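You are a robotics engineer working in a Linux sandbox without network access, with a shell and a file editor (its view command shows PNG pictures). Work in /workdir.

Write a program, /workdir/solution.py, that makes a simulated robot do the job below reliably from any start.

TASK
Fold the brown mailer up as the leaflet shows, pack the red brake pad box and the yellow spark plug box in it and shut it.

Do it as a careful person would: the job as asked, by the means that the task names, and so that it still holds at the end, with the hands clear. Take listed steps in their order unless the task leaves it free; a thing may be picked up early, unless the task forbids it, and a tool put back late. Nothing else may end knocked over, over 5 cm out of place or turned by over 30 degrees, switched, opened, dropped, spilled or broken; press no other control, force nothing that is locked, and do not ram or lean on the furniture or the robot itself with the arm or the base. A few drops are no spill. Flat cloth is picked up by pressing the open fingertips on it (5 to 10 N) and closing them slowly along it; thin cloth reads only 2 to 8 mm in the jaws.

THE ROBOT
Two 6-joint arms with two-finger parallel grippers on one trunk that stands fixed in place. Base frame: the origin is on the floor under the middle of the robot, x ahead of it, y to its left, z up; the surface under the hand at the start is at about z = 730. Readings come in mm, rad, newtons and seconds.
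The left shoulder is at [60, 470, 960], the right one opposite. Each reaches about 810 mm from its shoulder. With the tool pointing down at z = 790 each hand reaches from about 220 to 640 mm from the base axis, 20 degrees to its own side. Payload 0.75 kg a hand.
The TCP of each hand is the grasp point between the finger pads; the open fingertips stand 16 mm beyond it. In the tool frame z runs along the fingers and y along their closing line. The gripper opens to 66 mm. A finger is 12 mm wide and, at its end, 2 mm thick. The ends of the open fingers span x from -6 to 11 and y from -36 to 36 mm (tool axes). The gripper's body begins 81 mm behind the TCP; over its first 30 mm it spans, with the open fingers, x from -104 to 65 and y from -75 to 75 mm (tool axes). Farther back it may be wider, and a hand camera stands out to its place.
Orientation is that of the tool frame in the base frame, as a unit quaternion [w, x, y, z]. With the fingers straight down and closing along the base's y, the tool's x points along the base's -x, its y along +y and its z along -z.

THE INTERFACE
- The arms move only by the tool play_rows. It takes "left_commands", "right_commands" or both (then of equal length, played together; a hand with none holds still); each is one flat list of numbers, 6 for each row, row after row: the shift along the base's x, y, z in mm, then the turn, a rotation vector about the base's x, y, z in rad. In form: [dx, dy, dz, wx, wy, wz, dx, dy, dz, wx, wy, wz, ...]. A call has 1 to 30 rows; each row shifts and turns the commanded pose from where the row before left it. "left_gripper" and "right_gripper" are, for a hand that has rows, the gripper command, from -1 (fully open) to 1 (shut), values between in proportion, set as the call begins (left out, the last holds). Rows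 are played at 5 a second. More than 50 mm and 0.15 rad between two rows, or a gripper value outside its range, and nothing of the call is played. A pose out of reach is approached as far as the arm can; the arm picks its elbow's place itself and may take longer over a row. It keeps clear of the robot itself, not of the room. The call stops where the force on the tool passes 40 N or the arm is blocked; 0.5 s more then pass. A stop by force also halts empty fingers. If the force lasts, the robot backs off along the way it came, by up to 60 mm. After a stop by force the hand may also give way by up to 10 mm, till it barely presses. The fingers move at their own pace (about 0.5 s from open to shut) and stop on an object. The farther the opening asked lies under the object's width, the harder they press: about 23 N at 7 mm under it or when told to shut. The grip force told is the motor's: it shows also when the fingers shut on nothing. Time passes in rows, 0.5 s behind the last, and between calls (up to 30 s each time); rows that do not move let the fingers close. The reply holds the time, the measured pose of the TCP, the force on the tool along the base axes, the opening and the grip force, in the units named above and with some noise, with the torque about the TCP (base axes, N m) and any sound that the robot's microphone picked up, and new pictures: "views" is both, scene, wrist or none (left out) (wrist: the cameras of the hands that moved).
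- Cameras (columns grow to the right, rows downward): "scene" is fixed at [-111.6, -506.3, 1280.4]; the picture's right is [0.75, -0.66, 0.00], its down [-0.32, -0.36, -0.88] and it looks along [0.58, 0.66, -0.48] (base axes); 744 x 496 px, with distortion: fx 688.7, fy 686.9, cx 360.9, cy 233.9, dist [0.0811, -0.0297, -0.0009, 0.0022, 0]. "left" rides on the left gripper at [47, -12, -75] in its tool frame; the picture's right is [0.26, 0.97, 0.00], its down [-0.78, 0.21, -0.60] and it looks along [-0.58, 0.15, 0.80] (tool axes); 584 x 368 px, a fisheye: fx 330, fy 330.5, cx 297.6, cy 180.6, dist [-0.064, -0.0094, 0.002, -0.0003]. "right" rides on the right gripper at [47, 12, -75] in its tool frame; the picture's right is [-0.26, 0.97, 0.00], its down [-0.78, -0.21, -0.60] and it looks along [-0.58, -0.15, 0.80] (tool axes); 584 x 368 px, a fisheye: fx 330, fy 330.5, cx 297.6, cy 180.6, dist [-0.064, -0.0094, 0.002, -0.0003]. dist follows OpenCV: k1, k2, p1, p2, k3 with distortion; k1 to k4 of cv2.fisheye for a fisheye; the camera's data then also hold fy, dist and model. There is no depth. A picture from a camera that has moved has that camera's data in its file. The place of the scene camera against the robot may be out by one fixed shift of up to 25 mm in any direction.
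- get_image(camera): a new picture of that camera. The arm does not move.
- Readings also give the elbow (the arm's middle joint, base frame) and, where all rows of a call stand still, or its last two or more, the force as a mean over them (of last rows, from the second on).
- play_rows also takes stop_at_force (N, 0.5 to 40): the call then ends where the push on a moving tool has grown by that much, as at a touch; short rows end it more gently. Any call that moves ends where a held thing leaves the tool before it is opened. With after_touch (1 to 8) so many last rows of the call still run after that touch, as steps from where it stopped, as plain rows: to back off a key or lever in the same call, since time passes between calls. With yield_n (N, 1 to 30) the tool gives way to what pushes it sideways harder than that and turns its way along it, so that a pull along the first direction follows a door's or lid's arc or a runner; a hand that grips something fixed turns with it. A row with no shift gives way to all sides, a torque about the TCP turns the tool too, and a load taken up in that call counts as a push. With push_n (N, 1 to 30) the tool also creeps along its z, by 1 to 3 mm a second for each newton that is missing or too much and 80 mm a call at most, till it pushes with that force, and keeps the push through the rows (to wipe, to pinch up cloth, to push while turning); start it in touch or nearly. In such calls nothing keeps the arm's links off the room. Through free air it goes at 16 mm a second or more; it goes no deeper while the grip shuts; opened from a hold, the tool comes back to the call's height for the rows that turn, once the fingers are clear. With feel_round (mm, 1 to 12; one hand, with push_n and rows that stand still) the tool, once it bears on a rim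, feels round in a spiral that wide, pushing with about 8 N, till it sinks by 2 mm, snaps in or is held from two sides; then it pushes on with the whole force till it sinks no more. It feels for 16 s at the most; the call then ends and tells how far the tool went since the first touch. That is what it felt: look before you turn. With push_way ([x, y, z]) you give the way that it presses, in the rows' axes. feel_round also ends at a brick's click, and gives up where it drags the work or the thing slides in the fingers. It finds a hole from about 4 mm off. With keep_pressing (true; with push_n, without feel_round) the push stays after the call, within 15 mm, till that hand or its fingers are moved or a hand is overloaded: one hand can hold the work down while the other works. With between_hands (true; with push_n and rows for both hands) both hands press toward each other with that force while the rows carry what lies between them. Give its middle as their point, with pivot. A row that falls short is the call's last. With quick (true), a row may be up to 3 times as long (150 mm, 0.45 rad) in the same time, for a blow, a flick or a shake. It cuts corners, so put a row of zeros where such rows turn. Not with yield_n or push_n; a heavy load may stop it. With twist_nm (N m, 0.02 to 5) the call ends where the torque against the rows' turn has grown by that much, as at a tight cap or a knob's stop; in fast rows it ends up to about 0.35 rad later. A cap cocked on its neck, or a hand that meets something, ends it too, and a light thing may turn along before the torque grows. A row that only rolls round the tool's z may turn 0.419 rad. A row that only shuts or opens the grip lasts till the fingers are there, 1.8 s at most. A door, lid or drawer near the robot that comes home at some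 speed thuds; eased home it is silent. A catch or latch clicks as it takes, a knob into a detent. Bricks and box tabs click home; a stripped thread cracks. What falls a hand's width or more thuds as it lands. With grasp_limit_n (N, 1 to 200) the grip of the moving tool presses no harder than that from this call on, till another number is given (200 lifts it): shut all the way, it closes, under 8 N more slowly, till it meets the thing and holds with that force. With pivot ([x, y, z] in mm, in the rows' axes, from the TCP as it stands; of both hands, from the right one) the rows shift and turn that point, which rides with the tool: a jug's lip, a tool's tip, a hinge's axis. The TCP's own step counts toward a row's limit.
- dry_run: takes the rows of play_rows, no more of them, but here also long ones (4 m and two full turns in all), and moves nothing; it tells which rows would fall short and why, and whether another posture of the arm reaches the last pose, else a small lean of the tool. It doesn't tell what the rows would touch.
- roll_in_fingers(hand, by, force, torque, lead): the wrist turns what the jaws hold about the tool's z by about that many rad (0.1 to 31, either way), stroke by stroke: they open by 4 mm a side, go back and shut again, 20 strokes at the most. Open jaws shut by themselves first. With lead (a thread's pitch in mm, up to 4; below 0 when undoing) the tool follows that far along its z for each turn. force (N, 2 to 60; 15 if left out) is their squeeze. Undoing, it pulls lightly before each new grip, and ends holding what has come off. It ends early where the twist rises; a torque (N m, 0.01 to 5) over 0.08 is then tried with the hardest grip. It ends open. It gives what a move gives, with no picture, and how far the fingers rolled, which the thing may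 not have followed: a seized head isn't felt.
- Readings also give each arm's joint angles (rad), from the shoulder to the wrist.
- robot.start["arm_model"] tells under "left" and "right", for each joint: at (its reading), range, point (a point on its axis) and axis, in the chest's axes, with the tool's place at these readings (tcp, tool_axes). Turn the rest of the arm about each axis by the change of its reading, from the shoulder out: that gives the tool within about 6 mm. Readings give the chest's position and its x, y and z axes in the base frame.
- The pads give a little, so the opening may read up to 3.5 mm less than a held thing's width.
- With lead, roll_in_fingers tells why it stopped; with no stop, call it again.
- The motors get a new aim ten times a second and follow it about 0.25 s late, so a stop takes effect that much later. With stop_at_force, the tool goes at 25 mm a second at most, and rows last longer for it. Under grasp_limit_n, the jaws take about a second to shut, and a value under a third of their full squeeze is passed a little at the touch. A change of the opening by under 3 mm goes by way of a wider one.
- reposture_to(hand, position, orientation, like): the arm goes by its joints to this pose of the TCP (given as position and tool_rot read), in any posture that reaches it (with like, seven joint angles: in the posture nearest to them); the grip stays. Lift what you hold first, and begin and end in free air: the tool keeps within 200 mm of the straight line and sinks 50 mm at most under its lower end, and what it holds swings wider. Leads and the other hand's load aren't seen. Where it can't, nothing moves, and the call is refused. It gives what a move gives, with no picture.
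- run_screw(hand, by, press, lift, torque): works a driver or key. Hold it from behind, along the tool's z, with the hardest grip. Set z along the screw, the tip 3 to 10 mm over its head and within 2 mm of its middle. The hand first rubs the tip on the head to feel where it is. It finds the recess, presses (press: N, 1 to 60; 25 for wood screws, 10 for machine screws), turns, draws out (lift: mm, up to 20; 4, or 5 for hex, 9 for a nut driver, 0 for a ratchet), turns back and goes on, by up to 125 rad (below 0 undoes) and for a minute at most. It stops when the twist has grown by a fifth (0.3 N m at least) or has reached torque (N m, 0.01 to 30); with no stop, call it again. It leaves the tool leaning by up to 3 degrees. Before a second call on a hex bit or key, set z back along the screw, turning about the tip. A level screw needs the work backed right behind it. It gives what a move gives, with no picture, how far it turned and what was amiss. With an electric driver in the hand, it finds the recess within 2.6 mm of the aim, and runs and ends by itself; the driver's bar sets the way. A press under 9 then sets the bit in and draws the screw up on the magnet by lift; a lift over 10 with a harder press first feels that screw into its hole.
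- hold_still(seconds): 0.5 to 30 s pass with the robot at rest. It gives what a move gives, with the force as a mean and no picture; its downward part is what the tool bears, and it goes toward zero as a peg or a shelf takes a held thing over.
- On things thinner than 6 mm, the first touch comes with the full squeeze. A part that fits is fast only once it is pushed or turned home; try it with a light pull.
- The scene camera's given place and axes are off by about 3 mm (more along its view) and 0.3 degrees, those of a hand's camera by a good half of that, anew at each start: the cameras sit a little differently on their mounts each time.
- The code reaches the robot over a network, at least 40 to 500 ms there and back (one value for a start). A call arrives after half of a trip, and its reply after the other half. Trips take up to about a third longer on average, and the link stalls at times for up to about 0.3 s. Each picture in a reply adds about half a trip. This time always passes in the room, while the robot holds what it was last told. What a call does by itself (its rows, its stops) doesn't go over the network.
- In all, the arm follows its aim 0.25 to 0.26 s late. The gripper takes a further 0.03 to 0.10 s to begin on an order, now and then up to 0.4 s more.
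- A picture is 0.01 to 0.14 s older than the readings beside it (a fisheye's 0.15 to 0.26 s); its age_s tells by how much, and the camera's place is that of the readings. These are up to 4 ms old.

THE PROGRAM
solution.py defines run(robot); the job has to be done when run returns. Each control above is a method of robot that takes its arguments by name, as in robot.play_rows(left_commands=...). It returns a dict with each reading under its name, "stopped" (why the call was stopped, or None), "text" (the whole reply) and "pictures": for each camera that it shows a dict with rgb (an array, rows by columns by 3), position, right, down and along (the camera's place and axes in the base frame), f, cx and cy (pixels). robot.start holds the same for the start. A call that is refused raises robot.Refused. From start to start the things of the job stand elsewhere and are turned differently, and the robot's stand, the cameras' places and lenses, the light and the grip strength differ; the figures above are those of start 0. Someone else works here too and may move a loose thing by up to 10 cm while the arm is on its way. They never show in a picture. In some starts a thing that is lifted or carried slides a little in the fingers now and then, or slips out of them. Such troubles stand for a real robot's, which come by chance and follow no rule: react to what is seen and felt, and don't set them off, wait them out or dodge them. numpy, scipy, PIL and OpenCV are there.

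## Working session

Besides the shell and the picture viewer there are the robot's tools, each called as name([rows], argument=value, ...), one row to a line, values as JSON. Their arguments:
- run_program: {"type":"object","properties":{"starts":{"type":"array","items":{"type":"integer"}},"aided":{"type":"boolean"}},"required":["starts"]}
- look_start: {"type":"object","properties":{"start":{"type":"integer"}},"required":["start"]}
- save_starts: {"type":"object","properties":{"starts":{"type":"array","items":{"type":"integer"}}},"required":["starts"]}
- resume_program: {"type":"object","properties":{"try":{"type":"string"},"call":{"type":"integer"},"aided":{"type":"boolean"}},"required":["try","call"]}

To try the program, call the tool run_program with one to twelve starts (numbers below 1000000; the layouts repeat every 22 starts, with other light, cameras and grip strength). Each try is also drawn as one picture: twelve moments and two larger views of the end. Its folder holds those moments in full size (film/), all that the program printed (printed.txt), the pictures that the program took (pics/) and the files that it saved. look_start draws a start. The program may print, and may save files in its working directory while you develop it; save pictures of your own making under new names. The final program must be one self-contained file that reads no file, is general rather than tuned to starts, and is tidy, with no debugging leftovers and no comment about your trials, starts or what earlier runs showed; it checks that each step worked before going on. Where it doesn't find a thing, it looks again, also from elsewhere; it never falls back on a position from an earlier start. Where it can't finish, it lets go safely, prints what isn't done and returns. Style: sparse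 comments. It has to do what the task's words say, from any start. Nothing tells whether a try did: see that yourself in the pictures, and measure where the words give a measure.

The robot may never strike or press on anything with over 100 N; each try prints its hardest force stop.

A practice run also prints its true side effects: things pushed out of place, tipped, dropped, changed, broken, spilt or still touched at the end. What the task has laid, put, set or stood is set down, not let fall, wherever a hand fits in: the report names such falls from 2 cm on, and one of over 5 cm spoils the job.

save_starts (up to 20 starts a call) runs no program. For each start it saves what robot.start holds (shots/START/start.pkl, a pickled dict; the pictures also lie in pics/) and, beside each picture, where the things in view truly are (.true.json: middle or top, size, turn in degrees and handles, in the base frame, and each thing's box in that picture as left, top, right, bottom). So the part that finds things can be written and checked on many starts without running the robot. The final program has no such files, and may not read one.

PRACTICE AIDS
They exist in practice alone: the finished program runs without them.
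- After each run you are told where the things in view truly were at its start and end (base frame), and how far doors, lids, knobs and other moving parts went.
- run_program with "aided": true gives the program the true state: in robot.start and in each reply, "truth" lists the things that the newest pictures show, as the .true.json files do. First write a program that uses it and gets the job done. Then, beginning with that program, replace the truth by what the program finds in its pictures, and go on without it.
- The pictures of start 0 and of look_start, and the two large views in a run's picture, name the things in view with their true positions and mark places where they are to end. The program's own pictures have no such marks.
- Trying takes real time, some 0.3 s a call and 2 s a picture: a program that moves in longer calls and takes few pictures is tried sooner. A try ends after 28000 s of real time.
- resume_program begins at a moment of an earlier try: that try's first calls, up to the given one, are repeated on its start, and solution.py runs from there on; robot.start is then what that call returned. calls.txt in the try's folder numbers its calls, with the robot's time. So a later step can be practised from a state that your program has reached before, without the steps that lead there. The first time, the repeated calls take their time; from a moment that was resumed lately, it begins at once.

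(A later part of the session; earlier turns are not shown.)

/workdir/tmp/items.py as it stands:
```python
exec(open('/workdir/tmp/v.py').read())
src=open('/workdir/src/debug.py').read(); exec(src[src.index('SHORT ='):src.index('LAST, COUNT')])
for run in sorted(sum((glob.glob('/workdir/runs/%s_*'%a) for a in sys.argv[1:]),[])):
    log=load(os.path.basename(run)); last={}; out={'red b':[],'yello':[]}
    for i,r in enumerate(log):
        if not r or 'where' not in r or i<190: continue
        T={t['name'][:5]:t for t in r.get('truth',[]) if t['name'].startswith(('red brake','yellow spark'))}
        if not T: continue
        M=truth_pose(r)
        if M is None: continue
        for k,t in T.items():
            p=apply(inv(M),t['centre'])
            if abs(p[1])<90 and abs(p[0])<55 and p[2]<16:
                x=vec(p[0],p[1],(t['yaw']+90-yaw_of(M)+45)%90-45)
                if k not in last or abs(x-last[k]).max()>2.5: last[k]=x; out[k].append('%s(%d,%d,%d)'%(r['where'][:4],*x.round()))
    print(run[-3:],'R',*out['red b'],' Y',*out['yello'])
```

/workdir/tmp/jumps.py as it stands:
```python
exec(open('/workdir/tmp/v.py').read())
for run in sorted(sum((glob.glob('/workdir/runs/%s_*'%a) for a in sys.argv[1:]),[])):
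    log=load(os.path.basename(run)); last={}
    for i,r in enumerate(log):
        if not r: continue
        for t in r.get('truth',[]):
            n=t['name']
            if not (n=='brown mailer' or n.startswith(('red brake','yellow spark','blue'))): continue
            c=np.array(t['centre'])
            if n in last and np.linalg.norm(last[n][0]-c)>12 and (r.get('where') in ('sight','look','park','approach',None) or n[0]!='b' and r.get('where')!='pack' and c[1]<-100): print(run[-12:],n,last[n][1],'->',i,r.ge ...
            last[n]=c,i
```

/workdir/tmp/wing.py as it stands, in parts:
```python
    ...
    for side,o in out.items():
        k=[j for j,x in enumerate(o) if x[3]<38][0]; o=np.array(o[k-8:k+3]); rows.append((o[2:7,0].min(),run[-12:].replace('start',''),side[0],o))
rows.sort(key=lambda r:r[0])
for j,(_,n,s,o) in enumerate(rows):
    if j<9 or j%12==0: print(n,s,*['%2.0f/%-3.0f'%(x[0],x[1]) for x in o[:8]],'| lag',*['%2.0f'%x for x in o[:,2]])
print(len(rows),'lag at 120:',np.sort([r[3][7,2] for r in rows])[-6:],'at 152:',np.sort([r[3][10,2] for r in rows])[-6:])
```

```bash
cd /workdir; cp -r src src_065; sed -i 's/o\[k-8:k+3\]/o[max(0,k-10):k+3]/; s/o\[2:7,0\]/o[2:9,0]/; s/o\[:8\]/o[:10]/; s/\[7,2\]/[9,2]/; s/\[10,2\]/[-1,2]/; s/j<9 or j%12==0/j<4 or j%5==0 or j>len(rows)-3/' tmp/wing.py; python3 tmp/wing.py 065 2>&1 | cut -c1-170; python3 tmp/items.py 065; python3 tmp/jumps.py 065;  awk '$2=="STEP" && $3==7{on=1} $2=="STEP" && $3==8{on=0} on' runs/065_start201/log.txt | sed 's/\.[0-9]*\([] ]\)/\1/g; s/\[ */[/g; s/ \]/]/g; s/ g0 / /; s/-0\b/0/g; s/  */ /g' | cut -c1-120 | head -24
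```

```text
per push step (a=15..120, then squeeze): rho of fingertip from hinge / wing angle ; last: |lag| at a=120, at 152
065_210 l 41/6   42/11  41/21  38/35  39/50  37/65  37/80  33/92  35/109 40/124 | lag  5  9 13 13 11 10 10 11  9  5  1  4  5
065_212 l 42/9   42/11  41/18  39/36  38/54  38/64  38/82  38/93  34/109 37/124 | lag  4  7 12 13 11 11  9  8  9  7  3  3  4
065_204 l 41/9   42/11  42/15  38/41  37/46  36/65  38/72  38/92  34/109 38/121 | lag  3  5 11  8  8  8  9  7  7  4  2  1  3
065_209 l 42/8   41/12  42/20  37/34  38/54  39/63  40/80  35/97  34/113 37/125 | lag  4  8 13 14 11 10  9  8  8  7  3  2  4
065_215 l 42/10  42/12  40/27  38/35  40/56  40/67  39/82  39/93  35/107 40/124 | lag  5  9  9 12  9  7  6  7  8  7  4  5  6
065_219 l 41/11  41/12  42/15  40/30  40/52  40/66  40/77  40/90  37/111 39/121 | lag  3  5  9 10  8  6  7  8  7  6  2  3  3
065_201 r 41/34  39/34  41/34  39/41  40/56  39/70  38/83  39/97  40/110 42/121 | lag  3  4  3  5  8  9  9  9  8  6  3  4  6
065_212 r 44/10  44/13  40/29  42/40  39/49  41/69  41/81  40/96  40/112 44/125 | lag  7 12 13 13 15 13 12 12 11  6  1  2  3
065_205 r 44/11  43/15  40/31  41/39  41/58  40/67  43/84  40/100 39/110 42/123 | lag  6 12 11 12 11 11  8  6  7  5  0  2  3
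065_210 r 47/12  48/13  48/20  42/44  45/55  43/65  44/78  44/96  42/110 43/122 | lag  7 13 19 15 13 13 13 12 11 10  4  5  8
24 lag at 120: [ 7.5  7.6  8.6  9.   9.4 10. ] at 152: [5.6 5.7 6.  6.1 7.5 7.6]
201 R pack(5,-45,0)  Y pack(2,24,0)
204 R pack(5,-44,0) let_(8,-44,1)  Y pack(2,27,0)
205 R pack(3,-46,-1)  Y pack(0,25,1)
206 R pack(3,-44,-1) let_(6,-45,-1)  Y pack(-1,26,1)
207 R pack(2,-45,-1)  Y pack(1,27,-1) let_(1,24,0) crea(2,27,-1)
208 R pack(3,-46,0)  Y pack(-5,21,2)
209 R pack(7,-44,2)  Y pack(2,24,1)
210 R pack(5,-43,0) fold(8,-43,1)  Y pack(-4,24,3)
212 R pack(5,-46,1) squa(4,-48,1)  Y pack(-5,20,2)
214 R pack(2,-44,1)  Y pack(1,22,0)
215 R pack(0,-46,0) bear(0,-43,-1) let_(3,-44,-1)  Y pack(2,25,1) hold(2,22,0) let_(5,22,0)
219 R pack(4,-46,0) hold(3,-43,0)  Y pack(2,26,-1)
# STEP 7 red box
206 park l [-26 261 189] d[5 -4 0] F[6 -3 1] o66 
207 approach r [39 -333 159] d[0 1 0] F[9 5 -2] o66 
# find_box (array([564., -139., 114]), (70, 46, 22))
208 approach r [215 -175 67] d[-4 1 3] F[-8 -8 3] o66 
# find_box (array([563.8, -140 , 113]), (70, 46, 22))
209 pack r [220 -177 50] d[2 0 2] F[-6 -4 3] o62 
210 pack r [223 -176 11] d[4 1 3] F[-12 -11 3] o62 
211 pack r [219 -177 6] d[1 0 -2] F[11 11 -5] o10 
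# trouble the red box is not in the jaws
212 relax l [-28 262 189] d[-1 1 0] F[9 -5 -1] o66 | r [220 -177 5] d[0 0 -1] F[-12 -10 4] o0 g24 
213 withdraw r [220 -177 6] d[1 1 0] F[-9 -8 4] o38 
214 withdraw r [193 -167 98] d[-2 -3 -11] F[1 1 -6] o38 
215 look r [-28 -174 193] d[2 1 4] F[2 1 5] o66 
216 look l [-37 175 192] d[-6 1 2] F[-7 5 -2] o66 
# track q0.91
# M [349 44 -1] err[0 0 0] F=84/84 B=83/84
217 park l [-26 266 190] d[5 1 1] F[8 -4 0] o66 
218 approach r [38 -338 157] d[-2 -4 -3] F[9 6 -1] o66 
# find_box (array([532.5, -225 , 103]), (70, 46, 22))
219 approach r [194 -257 66] d[3 5 3] F[3 1 2] o66 
# find_box (array([531.4, -225.1, 102]), (70, 46, 22))
220 pack r [191 -261 48] d[0 1 0] F[2 2 3] o62 
221 pack r [188 -263 7] d[-2 -1 -1] F[-11 -2 4] o62 
```

```bash
cd /workdir && ls && cat mk.sh && wc -l src/*.py && cat src/base.py src/rig.py
```

```text
dev.py
lg.sh
log.txt
mk.sh
mont.py
pics
runs
shots
sm.sh
solution.py
src
src_056
src_060
src_062
src_063
src_065
st.sh
start0
tmp
cd /workdir; cat src/base.py src/rig.py src/mailer.py src/vision.py src/debug.py src/steps.py src/exp.py > solution.py
  142 src/base.py
  119 src/debug.py
   21 src/exp.py
   32 src/exp_cal.py
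   43 src/mailer.py
  185 src/rig.py
   33 src/rig0.py
   75 src/rig1.py
  654 src/steps.py
  165 src/steps_crack.py
  253 src/vision.py
 1722 total
import re
from collections import namedtuple
from contextlib import suppress
from functools import partial
from itertools import product

import cv2
import numpy as np
from scipy.ndimage import map_coordinates
from scipy.optimize import least_squares
from scipy.spatial.transform import Rotation as Rot

HANDS = ('left', 'right')
SIGN = {'left': 1, 'right': -1}
EX, EY, EZ = np.eye(3)


def vec(*a):
    return np.array(a, float)


def unit(v):
    return np.asarray(v, float) / np.linalg.norm(v)


def rot(v):
    return Rot.from_rotvec(v).as_matrix()


def rotvec(R):
    return Rot.from_matrix(R).as_rotvec()


def pose(R, p):
    T = np.eye(4)
    T[:3, :3], T[:3, 3] = R, p
    return T


def inv(T):
    return pose(T[:3, :3].T, -T[:3, :3].T @ T[:3, 3])


def apply(T, P):
    return np.asarray(P, float) @ T[:3, :3].T + T[:3, 3]


def axes(z, x):
    """Tool orientation with the fingers along z and the camera side nearest to x."""
    z = unit(z)
    x = unit(x - np.dot(x, z) * z)
    return np.stack([x, np.cross(z, x), z], 1)


def blend(A, B, t):
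    return pose(rot(t * rotvec(B[:3, :3] @ A[:3, :3].T)) @ A[:3, :3], A[:3, 3] + t * (B[:3, 3] - A[:3, 3]))


def read_pose(reply, hand):
    w, x, y, z = reply[hand + '_tool_rot']
    return pose(Rot.from_quat([x, y, z, w]).as_matrix(), reply[hand + '_position'])


UPPER, FORE, TOOL, BEND = 305.9, 300.0, 199.7, 0.1974
LIMITS = vec((-3.05, 3.05), (-1.81, 1.22), (0.035, 3.1), (-3.05, 3.05), (-1.83, 2.19), (-3.05, 3.05))


def shoulder(hand):
    return vec(60, 470 * SIGN[hand], 960)


def joints_for(hand, T):
    """Joint angles for a tool pose and the reach that is left over (mm)."""
    s = SIGN[hand]
    w = T[:3, 3] - TOOL * T[:3, 2] - shoulder(hand)
    az, r, d = np.arctan2(w[1], w[0]), np.hypot(w[0], w[1]), np.linalg.norm(w)
    spare = UPPER + FORE - d
    d = min(d, UPPER + FORE - 1e-3)
    up = np.arctan2(r, w[2]) - np.arccos(np.clip((UPPER ** 2 + d * d - FORE ** 2) / (2 * UPPER * d), -1, 1))
    fore = np.arctan2(r - UPPER * np.sin(up), w[2] - UPPER * np.cos(up)) % (2 * np.pi)
    L = (rot(az * EZ) @ rot(fore * EY)).T @ T[:3, :3]
    a, b, c = Rot.from_matrix(L).as_euler('ZYZ')
    return vec(-s * az, up - BEND, fore - up + BEND, -s * a, b, -s * c), spare


def pose_for(hand, q):
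    s = SIGN[hand]
    Rz, up, fore = rot(-s * q[0] * EZ), q[1] + BEND, q[1] + q[2]
    wrist = shoulder(hand) + Rz @ vec(UPPER * np.sin(up) + FORE * np.sin(fore), 0, UPPER * np.cos(up) + FORE * np.cos(fore))
    R = Rz @ Rot.from_euler('YZY', (fore, -s * q[3], q[4])).as_matrix() @ rot(-s * q[5] * EZ)
    return pose(R, wrist + TOOL * R[:, 2])


def jacobian(hand, q, point):
    """How a point that rides with the tool moves with each joint (mm per rad)."""
    s = SIGN[hand]
    Rz, root = rot(-s * q[0] * EZ), shoulder(hand)
    elbow = root + UPPER * Rz @ rot((q[1] + BEND) * EY) @ EZ
    fore = Rz @ rot((q[1] + q[2]) * EY) @ EZ
    wrist, bend = elbow + FORE * fore, rot(-s * q[3] * fore) @ Rz @ EY
    ways = (-s * EZ, Rz @ EY, Rz @ EY, -s * fore, bend, -s * rot(q[4] * bend) @ fore)
    return np.cross(ways, point - np.array([root, root, elbow, wrist, wrist, wrist])).T


def twist(x):
    """A small pose from a shift (mm) and a turn (in mm at a 200 mm lever)."""
    return pose(rot(np.asarray(x[3:6]) / 200), x[:3])


def planar(x):
    """A shift (mm) and a turn (degrees) on the table."""
    return pose(rot(np.radians(x[2]) * EZ), (x[0], x[1], 0))


def untwist(T):
    return np.r_[T[:3, 3], 200 * rotvec(T[:3, :3])]


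class ArmModel:
    """Maps the pose that an arm reads to where its tool truly is: joint offsets, stand and camera mount."""
    PRIOR = np.r_[[6] * 6, 3, 3, 3, 1.5, 1.5, 1.5, 2, 2, 2, 0.7, 0.7, 0.7]
    CENTRE = pose(np.eye(3), (330, 0, 780))

    def __init__(self, hand):
        self.hand, self.x = hand, np.zeros(18)

    def stand(self, x):
        return self.CENTRE @ twist(x[6:12]) @ inv(self.CENTRE)

    def true(self, T, x=None):
        x = self.x if x is None else x
        q = joints_for(self.hand, T)[0]
        return self.stand(x) @ pose_for(self.hand, q + x[:6] / 200) @ inv(pose_for(self.hand, q)) @ T

    def read(self, T):
        T = inv(self.stand(self.x)) @ T
        q = joints_for(self.hand, T)[0]
        return pose_for(self.hand, q - self.x[:6] / 200) @ inv(pose_for(self.hand, q)) @ T

    def camera(self, T, C, x=None):
        x = self.x if x is None else x
        return self.true(T, x) @ inv(T) @ C @ twist(x[12:])


TIP = pose(np.eye(3), (2.5, 0, 16))
PLAY = vec(2.8, 11.5, 6.5, 3.2, 3.1, 3.3) / 1000
GIVE = vec(0, 3.3, 1.0, 0, 10, 0) / 1000
STIFF = vec(43, 265, 227, 10, 37, 10.4) * 1000


def sag(hand, q):
    """How far gravity pulls each joint from its aim."""
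    elbow = UPPER * np.sin(q[1] + BEND)
    fore = FORE * np.sin(q[1] + q[2])
    out = 80 * (np.sin(q[1] + q[2]) * np.cos(q[4]) + np.cos(q[1] + q[2]) * np.sin(q[4]) * np.cos(q[3]))
    wrist = 80 * (np.cos(q[1] + q[2]) * np.sin(q[4]) + np.sin(q[1] + q[2]) * np.cos(q[4]) * np.cos(q[3]))
    return GIVE * 9.81e-3 * vec(0, 2.1 * elbow + 1.3 * fore + 0.9 * out, 1.3 * fore + 0.9 * out, 0, 0.9 * wrist, 0)


class Hand:
    """One arm. Poses are those of the point midway between the fingertips, as it truly stands."""

    def __init__(self, name, reply):
        self.name, self.sign, self.model = name, SIGN[name], ArmModel(name)
        self.slack, self.grip, self.green = np.zeros(6), -1.0, (-0.18, -0.2, 90)
        self.take(reply)
        self.cmd = self.drive(self.reading)
        self.aim, self.goal, self.anchor = self.now, self.reading, self.reading

    def take(self, reply):
        self.reading = read_pose(reply, self.name)
        self.opening = reply[self.name + '_opening']
        self.holding = self.grip == 1 and self.opening > 1 and reply[self.name + '_gripper_force'] > 5

    @property
    def now(self):
        return self.model.true(self.reading) @ TIP

    def drive(self, T):
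        q = joints_for(self.name, T)[0]
        return pose_for(self.name, q + PLAY * self.slack - sag(self.name, q)) @ inv(pose_for(self.name, q)) @ T

    def row(self, G):
        T = self.model.read(G @ inv(TIP))
        step = joints_for(self.name, T)[0] - joints_for(self.name, self.goal)[0]
        self.slack = np.clip(self.slack + step / 0.0012, -1, 1)
        A, B = self.cmd, self.drive(T)
        self.cmd = line(A, B, 49, 0.148)[0]
        self.aim, self.goal = G, T
        return np.r_[self.cmd[:3, 3] - A[:3, 3], rotvec(self.cmd[:3, :3] @ A[:3, :3].T)]

    def pressing(self, G, force):
        """The aim that makes the soft joints press with this force when the tips stand at G."""
        q = joints_for(self.name, self.model.read(G @ inv(TIP)))[0]
        T = pose_for(self.name, q)
        give = jacobian(self.name, q, (T @ TIP)[:3, 3]).T @ force / STIFF
        return G @ inv(T @ TIP) @ pose_for(self.name, q + give) @ TIP

    def trim(self):
        """In free air, what is left between aim and reading is an error in the tracked command."""
        self.cmd = self.drive(self.reading)
        self.goal = self.reading

    def settle(self):
        self.slack[:] = 0
        self.trim()
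        self.aim = self.now


def line(A, B, step=30, turn=0.11):
    n = max(np.linalg.norm(B[:3, 3] - A[:3, 3]) / step, np.linalg.norm(rotvec(B[:3, :3] @ A[:3, :3].T)) / turn)
    n = max(1, int(np.ceil(n - 1e-6)))
    return [blend(A, B, (i + 1) / n) for i in range(n)]


def swing(hand, A, B, step=40, turn=0.13):
    """A straight path on which the tool turns the way that its wrist can follow."""
    a, b = (joints_for(hand.name, T @ inv(TIP))[0] for T in (A, B))
    at = lambda t: pose(pose_for(hand.name, a + t * (b - a))[:3, :3], A[:3, 3] + t * (B[:3, 3] - A[:3, 3]))
    rough = [at(t)[:3, :3] for t in np.linspace(0, 1, 7)]
    n = 1 + int(max(np.linalg.norm(B[:3, 3] - A[:3, 3]) / step, *(6 * np.linalg.norm(rotvec(Q @ P.T)) / turn for P, Q in zip(rough, rough[1:]))))
    return [at(i / n) for i in range(1, n)] + [B]


def swings(hand, points):
    return [T for A, B in zip([hand.aim, *points], points) for T in swing(hand, A, B)]


# The gripper as boxes round the fingertips' frame: tips, fingers, rail, the two cameras, motor.
BODY = vec(((-14, -42, -45), (14, 42, 0)), ((-32, -56, -91), (23, 56, -45)), ((-41, -75, -121), (26, 75, -91)),
           ((25, -29, -116), (63, 29, -88)), ((-123, -23, -156), (-32, 23, -111)), ((-35, -36, -250), (30, 36, -121)))
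CORNERS = np.array([corner for box in BODY for corner in product(*box.T)])


def crowding(hand, path, obstacles):
    """How far a path falls short of room toward obstacle points, the robot's base, the leaflet and the arm's limits."""
    short = 0
    for T in path:
        q, spare = joints_for(hand.name, T @ inv(TIP))
        P, (x, _, z) = apply(inv(T), obstacles)[:, None], apply(T, CORNERS).T
        out = np.maximum(BODY[:, 0] - P, P - BODY[:, 1])
        gap = (np.linalg.norm(np.maximum(0, out), axis=2) + np.minimum(0, out.max(2))).min()
        rooms = vec(gap, spare - 15, np.maximum(x - 179, z - 838).min(), (435 + z / 4 - x).min(), 100 * np.minimum(q - LIMITS[:, 0], LIMITS[:, 1] - q).min(), 60 * q[4])
        short += (np.maximum(0, 18 - rooms) ** 2).sum()
    return short


def through(A, points, step=30, turn=0.11):
    path = []
    for B in points:
        path += line(A, B, step, turn)
        A = B
    return path


def moved(T, d):
    return pose(T[:3, :3], T[:3, 3] + d)


class Trouble(Exception):
    pass


class Rig:
    def __init__(self, robot):
        self.robot, self.reply, self.clicks = robot, robot.start, 0
        self.left, self.right = self.hands = [Hand(h, robot.start) for h in HANDS]

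    def play(self, paths, grips=None, free=(), still=0, views='none', **options):
        """Plays the paths together. Hands named in free end clear of everything."""
        n = max(len(p) for p in paths.values()) + still
        rest = {hand: path + path[-1:] * (n - len(path)) for hand, path in paths.items()}
        for hand, grip in (grips or {}).items():
            hand.grip = grip
        while n:
            args, aims, played = {}, {hand: [hand.aim] * n for hand in self.hands}, min(n, 30)
            for hand, path in rest.items():
                args[hand.name + '_commands'] = [float(x) for G in path[:30] for x in hand.row(G)]
                args[hand.name + '_gripper'] = float(hand.grip)
            self.call(self.robot.play_rows, rest, **args, views=views if n <= 30 else 'none', **options)
            if self.reply['stopped']:
                rest, played = {**aims, **rest}, min(n - 1, int(re.search(r'\d+', self.reply['stopped']).group()))
            n -= played
            rest = {hand: path[played:] for hand, path in rest.items()}
        for hand in free:
            if np.linalg.norm((hand.now - hand.aim)[:3, 3]) > 14:
                raise Trouble('the %s hand is held up' % hand.name)
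            hand.trim()

    def call(self, control, moving=(), **args):
        """Uses a control of the robot. Card that merely leaves open jaws is no trouble; other stops and a lost hold are."""
        held = {hand: hand.opening for hand in self.hands if hand.holding and hand.grip == 1}
        try:
            self.reply = control(**args)
            stop = self.reply['stopped']
            short = any('out of reach' in key for key in self.reply)
        except self.robot.Refused as refusal:
            stop, short = str(refusal), False
        self.clicks += 'click' in str(self.reply.get('heard'))
        for hand in self.hands:
            hand.take(self.reply)
            if stop or short and hand in moving:
                hand.settle()
            if hand in moving:
                hand.anchor = hand.reading
        self.noted(moving)
        if short or stop and 'left the tool' not in stop:
            raise Trouble(stop or 'out of reach')
        for hand, width in held.items():
            if hand.opening < max(1, width / 2 - 2) or np.linalg.norm((hand.reading - hand.anchor)[:3, 3]) > 11:
                raise Trouble('the %s hand has lost its hold' % hand.name)

    def relax(self):
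        """Takes all push off the arms."""
        with suppress(Trouble):
            self.play({hand: line(hand.aim, hand.now, 8) for hand in self.hands})
        for hand in self.hands:
            hand.settle()

    def wait(self, seconds):
        self.call(self.robot.hold_still, seconds=seconds)

    def noted(self, paths):
        pass

    def go(self, hand, *points, step=30, turn=0.11, grip=None, free=False, **options):
        return self.play({hand: through(hand.aim, points, step, turn)}, None if grip is None else {hand: grip}, [hand] * free, **options)
```

```bash
cd /workdir && cat src/mailer.py src/vision.py
```

```text
TABLE, CARD = 730, 3.0
WALL_U, EAR_V, SIDE_V, TOP_V, INNER_V, LID_U, WING_V, TUCK_U = 51.5, 90, 93.4, 151.5, 158, 109.5, 81.3, 209.1


def mirrored(half):
    return half + [(u, -v) for u, v in half[::-1]]


def make_panels():
    """name: (parent, point on the crease, way from the crease across the panel, outline in the flat blank)."""
    ear = [(54, 90), (54, 133), (58, 137), (92, 137), (107, 111), (107.5, 90)]
    panels = {
        'floor': (None, None, None, mirrored([(-WALL_U, SIDE_V), (WALL_U, SIDE_V)])),
        'front': ('floor', (-WALL_U, 0), (-1, 0), mirrored([(-100, 3), (-103, 8), (-LID_U, 10), (-LID_U, EAR_V), (-WALL_U, EAR_V)])),
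        'back': ('floor', (WALL_U, 0), (1, 0), mirrored([(WALL_U, EAR_V), (LID_U, EAR_V)])),
        'lid': ('back', (LID_U, 0), (1, 0), mirrored([(LID_U, 82.5), (TUCK_U, 82.5)])),
        'tuck': ('lid', (TUCK_U, 0), (1, 0), mirrored([(TUCK_U, 77.5), (244, 77.5), (253, 75), (259.5, 68.5), (262, 59.5)]))}
    for side, s in SIGN.items():
        for name, parent, v, outline in (
                ('front ear', 'front', EAR_V, [(-u, v) for u, v in ear[::-1]]),
                ('back ear', 'back', EAR_V, ear),
                ('outer', 'floor', SIDE_V, [(-52, SIDE_V), (-52, TOP_V), (52, TOP_V), (52, SIDE_V)]),
                ('top', side + ' outer', TOP_V, [(-49, TOP_V), (-48.5, INNER_V), (48.5, INNER_V), (49, TOP_V)]),
                ('inner', side + ' top', INNER_V, [(-48.5, INNER_V), (-46, 214.5), (-9, 214.5), (-8, 217.5), (8, 217.5), (9, 214.5), (46, 214.5), (48.5, INNER_V)]),
                ('wing', 'lid', WING_V, [(112, WING_V), (112, 88), (116, 99), (124, 110), (138, 122), (155, 131.5), (185.5, 131.5), (203.4, WING_V)])):
            panels[side + ' ' + name] = (parent, (0, s * v), (0, s), [(a, s * b) for a, b in outline[::s]])
    return panels


PANELS = make_panels()
CREASES = list(PANELS)[1:]


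def panel_poses(angles):
    """Takes points of the flat blank to the floor's frame, for crease angles in degrees."""
    poses = {'floor': np.eye(4)}
    for name in CREASES:
        parent, point, way, _ = PANELS[name]
        R, p = rot(np.radians(angles.get(name, 0)) * vec(way[1], -way[0], 0)), vec(*point, CARD / 2)
        poses[name] = poses[parent] @ pose(R, p - R @ p)
    return poses


def rim_of(name, step=6):
    """Points along a panel's outline with the way along it and the way out of it."""
    corners = vec(*PANELS[name][3])
    turn = np.sign(cv2.contourArea(corners.astype(np.float32), True))
    rim = []
    for a, b in zip(corners, np.roll(corners, -1, 0)):
        length = np.linalg.norm(b - a)
        n, way = int(length / step), (b - a) / length
        rim += [(*(a + way * length * (i + 0.5) / n), *way, turn * way[1], -turn * way[0]) for i in range(n) if length > 8]
    return np.array(rim).reshape(-1, 3, 2)


def contour_of(corners, step=25):
    corners = vec(*corners)
    return np.vstack([np.linspace(a, b, int(np.linalg.norm(b - a) / step) + 1, endpoint=False) for a, b in zip(corners, np.roll(corners, -1, 0))])


def raised(P, z):
    return np.c_[P, np.full(len(P), z)]


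RIM = np.vstack([rim_of(name) for name in PANELS])
RIM_PANEL = np.concatenate([[i] * len(rim_of(name)) for i, name in enumerate(PANELS)])
CONTOURS = [(name, raised(contour_of(PANELS[name][3]), z)) for name in PANELS for z in (0, CARD / 2, CARD)]
TABLE_MIDDLE = raised(contour_of([(250, -330), (590, -330), (590, 150), (250, 150)]), TABLE)


def placed(M, angles, points, panels):
    T = (M @ np.array(list(panel_poses(angles).values())))[panels]
    return np.einsum('nij,nj->ni', T[:, :3, :3], points) + T[:, :3, 3]


def contours(angles, every=1):
    poses = panel_poses(angles)
    return [apply(poses[name], P) for name, P in CONTOURS[every // 2::every]]


def sample(image, points):
    return map_coordinates(image, [points[..., 1], points[..., 0]], order=1)


class Shot:
    """A picture from a hand's camera, sorted into table, card and the rest by colour relative to the table's."""

    def __init__(self, hand, picture):
        self.hand, self.reading, self.lens = hand, hand.reading, picture
        u, _, vt = np.linalg.svd(np.transpose([picture[k] for k in ('right', 'down', 'along')]))
        self.given = pose(u @ vt, picture['position'])
        self.camera = hand.model.camera(self.reading, self.given)
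        rgb = cv2.GaussianBlur(picture['rgb'].astype(np.float32), (0, 0), 0.8) + 4
        a, b, self.light = np.log(rgb[..., 0] / rgb[..., 1]), np.log(rgb[..., 2] / rgb[..., 1]), rgb.mean(2)
        on_table = self.cover(np.eye(4), [TABLE_MIDDLE]).view(bool) & (self.light > 55)
        counts, aa, bb = np.histogram2d(a[on_table], b[on_table], (26, 38), ((-0.33, -0.07), (-0.4, -0.02)))
        i, j = np.unravel_index(cv2.GaussianBlur(counts, (0, 0), 2).argmax(), counts.shape)
        near = (np.hypot(a - aa[i], b - bb[j]) < 0.05) & on_table
        if near.sum() > 3000:
            hand.green = [np.median(x[near]) for x in (a, b, self.light)]
        a, b = a - hand.green[0], b - hand.green[1]
        self.lit = self.light > 0.42 * hand.green[2]
        self.table = self.lit & (a < 0.09) & (abs(b - 0.25 * a) < 0.085)
        self.card = (self.light > 0.25 * hand.green[2]) & (a > 0.26) & (a < 0.72) & (b < 0.04 - 0.3 * a) & (b > 0.08 - 1.15 * a)
        self.clear = ~self.card & (self.table | (self.light > 0.65 * hand.green[2]) & (a < 0.26))
        bright = self.light > 0.25 * hand.green[2]
        self.paint = {'red': bright & (a > 0.62) & (b > -0.25), 'yellow': bright & (a > 0.2) & (a < 0.58) & (b < -0.55)}
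        self.evidence = cv2.GaussianBlur(self.card.astype(np.float32) - self.clear, (0, 0), 0.8)
        self.coarse = cv2.resize(self.evidence, None, fx=0.25, fy=0.25, interpolation=cv2.INTER_AREA)
        self.warmth = rgb[..., 0] - (rgb[..., 1] + rgb[..., 2]) / 2

    def project(self, P, camera=None):
        Q, lens = apply(inv(self.camera if camera is None else camera), P), self.lens
        r = np.hypot(Q[..., 0], Q[..., 1]) + 1e-9
        angle = np.minimum(np.arctan2(r, Q[..., 2]), 1.7)
        scale = angle * np.polyval([*lens['dist'][3::-1], 1], angle ** 2) / r
        return Q[..., :2] * scale[..., None] * (lens['f'], lens['fy']) + (lens['cx'], lens['cy'])

    def cover(self, M, outlines, shrink=1):
        mask = np.zeros(np.array(self.light.shape) // shrink, np.uint8)
        points = (self.project(np.vstack(outlines), inv(M) @ self.camera) + 0.5) / shrink - 0.5
        for P in np.split((16 * points).astype(np.int32), np.cumsum([len(P) for P in outlines])[:-1]):
            cv2.fillPoly(mask, [P], 1, shift=4)
        return mask

    def edges(self, M, angles, reach):
        """Pairs points on the mailer's outline with the nearest edge of card; also counts the points in view."""
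        at = lambda P, z: self.project(placed(M, angles, raised(P, z), RIM_PANEL))
        middle = at(RIM[:, 0], CARD / 2)
        along, out, up = at(RIM[:, 0] + RIM[:, 1], CARD / 2) - middle, at(RIM[:, 0] + RIM[:, 2], CARD / 2) - middle, at(RIM[:, 0], CARD) - middle
        normal = along[:, ::-1] * (1, -1) / (np.linalg.norm(along, axis=1, keepdims=True) + 1e-9)
        normal *= np.sign((normal * out).sum(1, keepdims=True))
        face = np.sign((normal * up).sum(1))
        start = middle + face[:, None] * up
        cover = self.cover(M, contours(angles)).astype(np.float32)
        free = np.flatnonzero((sample(cover, start + 2.5 * normal) + sample(cover, start + 6 * normal) < 0.3) & (np.linalg.norm(along, axis=1) > 0.25))
        steps = np.arange(-reach - 3, reach + 3.1, 0.5)
        line = start[free, None] + steps[:, None] * normal[free, None]
        evidence, warmth = sample(self.evidence, line), sample(self.warmth, line)
        drop = (warmth[:, 4:-8] - warmth[:, 8:-4]) * (np.minimum(evidence[:, :-12], -evidence[:, 12:]) > 0.3)
        weight = np.maximum(drop, 0) * np.exp(-(steps[6:-6] / (reach + 4)) ** 2)
        near = weight * (abs(steps[6:-6] - steps[6:-6][weight.argmax(1), None]) <= 1.5)
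        found = near.max(1) > 2
        offset = (near ** 2 @ steps[6:-6])[found] / (near ** 2).sum(1)[found]
        seen = np.minimum(abs(evidence[:, len(steps) // 2 - 6]), abs(evidence[:, len(steps) // 2 + 6])) > 0.3
        k = free[found]
        return Edges(raised(RIM[k, 0], CARD / 2 * (1 + face[k])), RIM_PANEL[k], start[k] + offset[:, None] * normal[k], normal[k], RIM_PANEL[free[seen | found]])

    def misses(self, edges, M, angles, camera=None):
        return ((self.project(placed(M, angles, edges.points, edges.panels), camera) - edges.pixels) * edges.normals).sum(1)


Edges = namedtuple('Edges', 'points panels pixels normals seen')


def settle(misses, x, spread, scale, rounds=4):
    """Robust least squares, with x drawn toward zero by its spread. Also gives the information matrix."""
    for _ in range(rounds):
        r = misses(x)
        J = np.transpose([(misses(x + 0.05 * e) - r) / 0.05 for e in np.eye(len(x))])
        w = 1 / (scale ** 2 + r ** 2)
        H = J.T @ (w[:, None] * J) + np.diag(1.0 / spread ** 2)
        x = x - np.linalg.solve(H, J.T @ (w * r) + x / spread ** 2)
    return x, H


def climb(score, x, steps, halvings=4):
    x, best = vec(*x), score(x)
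    for size in 0.5 ** np.arange(halvings):
        while True:
            tries = [x + k * size * step for step in np.diag(steps) for k in (1, -1)]
            scores = [score(t) for t in tries]
            if max(scores) <= best:
                break
            best, x = max(scores), tries[int(np.argmax(scores))]
    return best, x


def overlap(shots, M, outlines):
    return sum(float((shot.cover(M, outlines, 4) * shot.coarse).sum()) for shot in shots)


def search(shots, M, angles, span):
    """The place within span of M where the mailer's shape covers the most card and the least else."""
    outlines = contours(angles, 3)
    score = lambda x: overlap(shots, M @ planar(x), outlines)
    shifts = np.arange(-span, span + 1, 30)
    grid = sorted(product(shifts, shifts, np.arange(-span, span + 1, 40) / 3), key=score)
    return M @ planar(max((climb(score, x, (12, 12, 5)) for x in grid[-4:]), key=lambda c: c[0])[1])


def resect(shot, M):
    """Where the camera stands against the flat blank, with the information matrix; None if the outline doesn't match."""
    origin = inv(M) @ shot.camera
    x = np.zeros(6)
    for reach in (24, 14, 8, 4, 3):
        shot.camera = M @ origin @ twist(x)
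        edges = shot.edges(M, {}, reach)
        if len(edges.points) < 50:
            return None
        x, H = settle(lambda x: shot.misses(edges, M, {}, M @ origin @ twist(x)), x, np.full(6, 30.0), max(0.6, reach / 6))
    if (abs(shot.misses(edges, M, {}, M @ origin @ twist(x))) < 1.2).sum() > 0.65 * len(edges.seen):
        return origin @ twist(x), H


def calibrate(sightings, M):
    """Fits the arm models to sightings (shot, camera against the blank, information); the blank may have been moved once."""
    models = list(dict.fromkeys(shot.hand.model for shot, _, _ in sightings))
    roots = [np.linalg.cholesky(np.linalg.inv(np.linalg.inv(H) + 0.25 * np.eye(6))).T for _, _, H in sightings]
    spread = np.r_[[300] * 6, np.tile(ArmModel.PRIOR, len(models))]

    def misses(x, moved_at):
        errors = dict(zip(models, x[6:].reshape(-1, 18)))
        rows = [root @ untwist(inv(M @ planar(x[3 * (i < moved_at):]) @ camera) @ shot.hand.model.camera(shot.reading, shot.given, errors[shot.hand.model]))
                for i, ((shot, camera, _), root) in enumerate(zip(sightings, roots))]
        return np.r_[np.ravel(rows), x / spread]

    def fit(moved_at, x):
        return least_squares(misses, x, args=(moved_at,), loss='soft_l1', f_scale=2, x_scale=np.minimum(spread, 6), ftol=1e-3, max_nfev=15)
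    best = fit(0, np.r_[np.zeros(6), np.ravel([model.x for model in models])])
    if best.cost > 6 * len(sightings):
        best = min([best] + [fit(i, np.r_[best.x[:3], best.x[:3], best.x[6:]]) for i in range(1, len(sightings))], key=lambda f: f.cost)
    for model, x in zip(models, best.x[6:].reshape(-1, 18)):
        model.x = x
    return M @ planar(best.x), best.cost / len(sightings)


def table_edge(shots):
    """How far the table reaches to the left."""
    ys = np.arange(130, 400)
    grid, step = np.stack(np.meshgrid(np.arange(250, 590, 3), ys, [TABLE]), -1)[:, :, 0], 0
    for shot in shots:
        pixels = shot.project(grid)
        table, beyond = (sample(mask.astype(np.float32), pixels) for mask in (shot.table, ~shot.table & ~shot.card))
        step += (table[:-16] * table[5:-11] * beyond[11:-5] * beyond[16:]).sum(1)
    if step.max() < 100:
        raise Trouble("the table's edge is not seen")
    return ys[8 + np.convolve(step, np.hanning(9), 'same').argmax()] - 2


def scan(shots, M, guess, doubt, span):
    """Tries each doubtful crease at all angles in turn."""
    M, angles = search(shots, M, guess, span), dict(guess)
    score = lambda angles: overlap(shots, M, contours(angles, 3)) - 0.8 * sum(abs(angles[name] - guess[name]) for name in doubt)
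    for name in 2 * [name for name in CREASES if name in doubt]:
        angles = max(({**angles, name: a} for a in (angles[name], *range(0, 101, 10))), key=score)
    return score(angles), search(shots, M, angles, 0), angles


def track(shots, M, guesses, doubt, span):
    """The share of the mailer's outline that the best fit explains, with its place and crease angles."""
    _, M, angles = max((scan(shots, M, guess, doubt, span) for guess in guesses), key=lambda fit: fit[0])
    state = lambda x: (M @ planar(x), {name: angles[name] + d for name, d in zip(CREASES, x[3:])})
    x = np.zeros(3 + len(CREASES))
    for reach in (14, 9, 6, 4, 3):
        edges = [shot.edges(*state(x), reach) for shot in shots]
        misses = lambda x: np.concatenate([shot.misses(e, *state(x)) for shot, e in zip(shots, edges)])
        x, _ = settle(misses, x, np.r_[20, 20, 10, [1.5] * len(CREASES)], max(0.8, reach / 5), 3)
    return ((abs(misses(x)) < 2).sum() / (20 + sum(len(e.seen) for e in edges)), *state(x))


def block(shot, place, size, margin=0):
    """The part of the picture that a block standing at this place covers."""
    a, b = size[0] / 2 + margin, size[1] / 2 + margin
    points = shot.project(apply(place, list(product(np.linspace(-a, a, 3), (-b, b), (0, size[2])))))
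    return cv2.fillConvexPoly(np.zeros(shot.light.shape, np.uint8), cv2.convexHull((16 * points).astype(np.int32)), 1, shift=4).view(bool)


def find_box(shot, colour, sizes):
    """The place and size of the box of this colour that lies on the table, or None."""
    paint, fits = shot.paint[colour], []
    evidence = paint.astype(np.int8) - shot.table
    grid = np.stack(np.meshgrid(np.arange(200, 680, 4), np.arange(-480, 330, 4), [TABLE + 18]), -1).reshape(-1, 3)
    pixels = shot.project(grid)
    _, _, stats, centres = cv2.connectedComponentsWithStats(cv2.morphologyEx(paint.astype(np.uint8), cv2.MORPH_CLOSE, np.ones((7, 7))))
    for centre, size in product(centres[1:][stats[1:, cv2.CC_STAT_AREA] > 150], sizes):
        x, y, _ = grid[np.linalg.norm(pixels - centre, axis=1).argmin()]
        score = lambda p: int(evidence[block(shot, flat(*p), size)].sum())
        place = flat(*climb(score, max(((x, y, yaw) for yaw in range(0, 180, 15)), key=score), (6, 6, 8), 5)[1])
        inside = block(shot, place, size)
        ring = block(shot, place, size, 9) & ~block(shot, place, size, 3)
        if inside.any() and ring.any():
            share = [mask[part].mean() for part in (inside, ring) for mask in (paint, shot.table)]
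            if share[0] > 0.35 and share[1] < 0.08 and share[2] < 0.06 and share[3] > 0.35:
                fits.append((share[0] - 3 * share[1] - 3 * share[2] + 0.06 * (size == sizes[0]), place, size))
    return max(fits, key=lambda fit: fit[0])[1:] if fits else None


def neighbours(shot, place, size):
    """Points round a box where the picture leaves room for a tall thing."""
    other = (shot.lit & ~shot.table & ~block(shot, place, size, 4)).astype(np.float32)
    grid = np.array(list(product(range(-70, 71, 7), repeat=2)))
    low, high = (apply(place, raised(grid, z)) for z in (5, 42))
    return high[sample(other, shot.project(low)) * sample(other, shot.project(high)) > 0.9]
```

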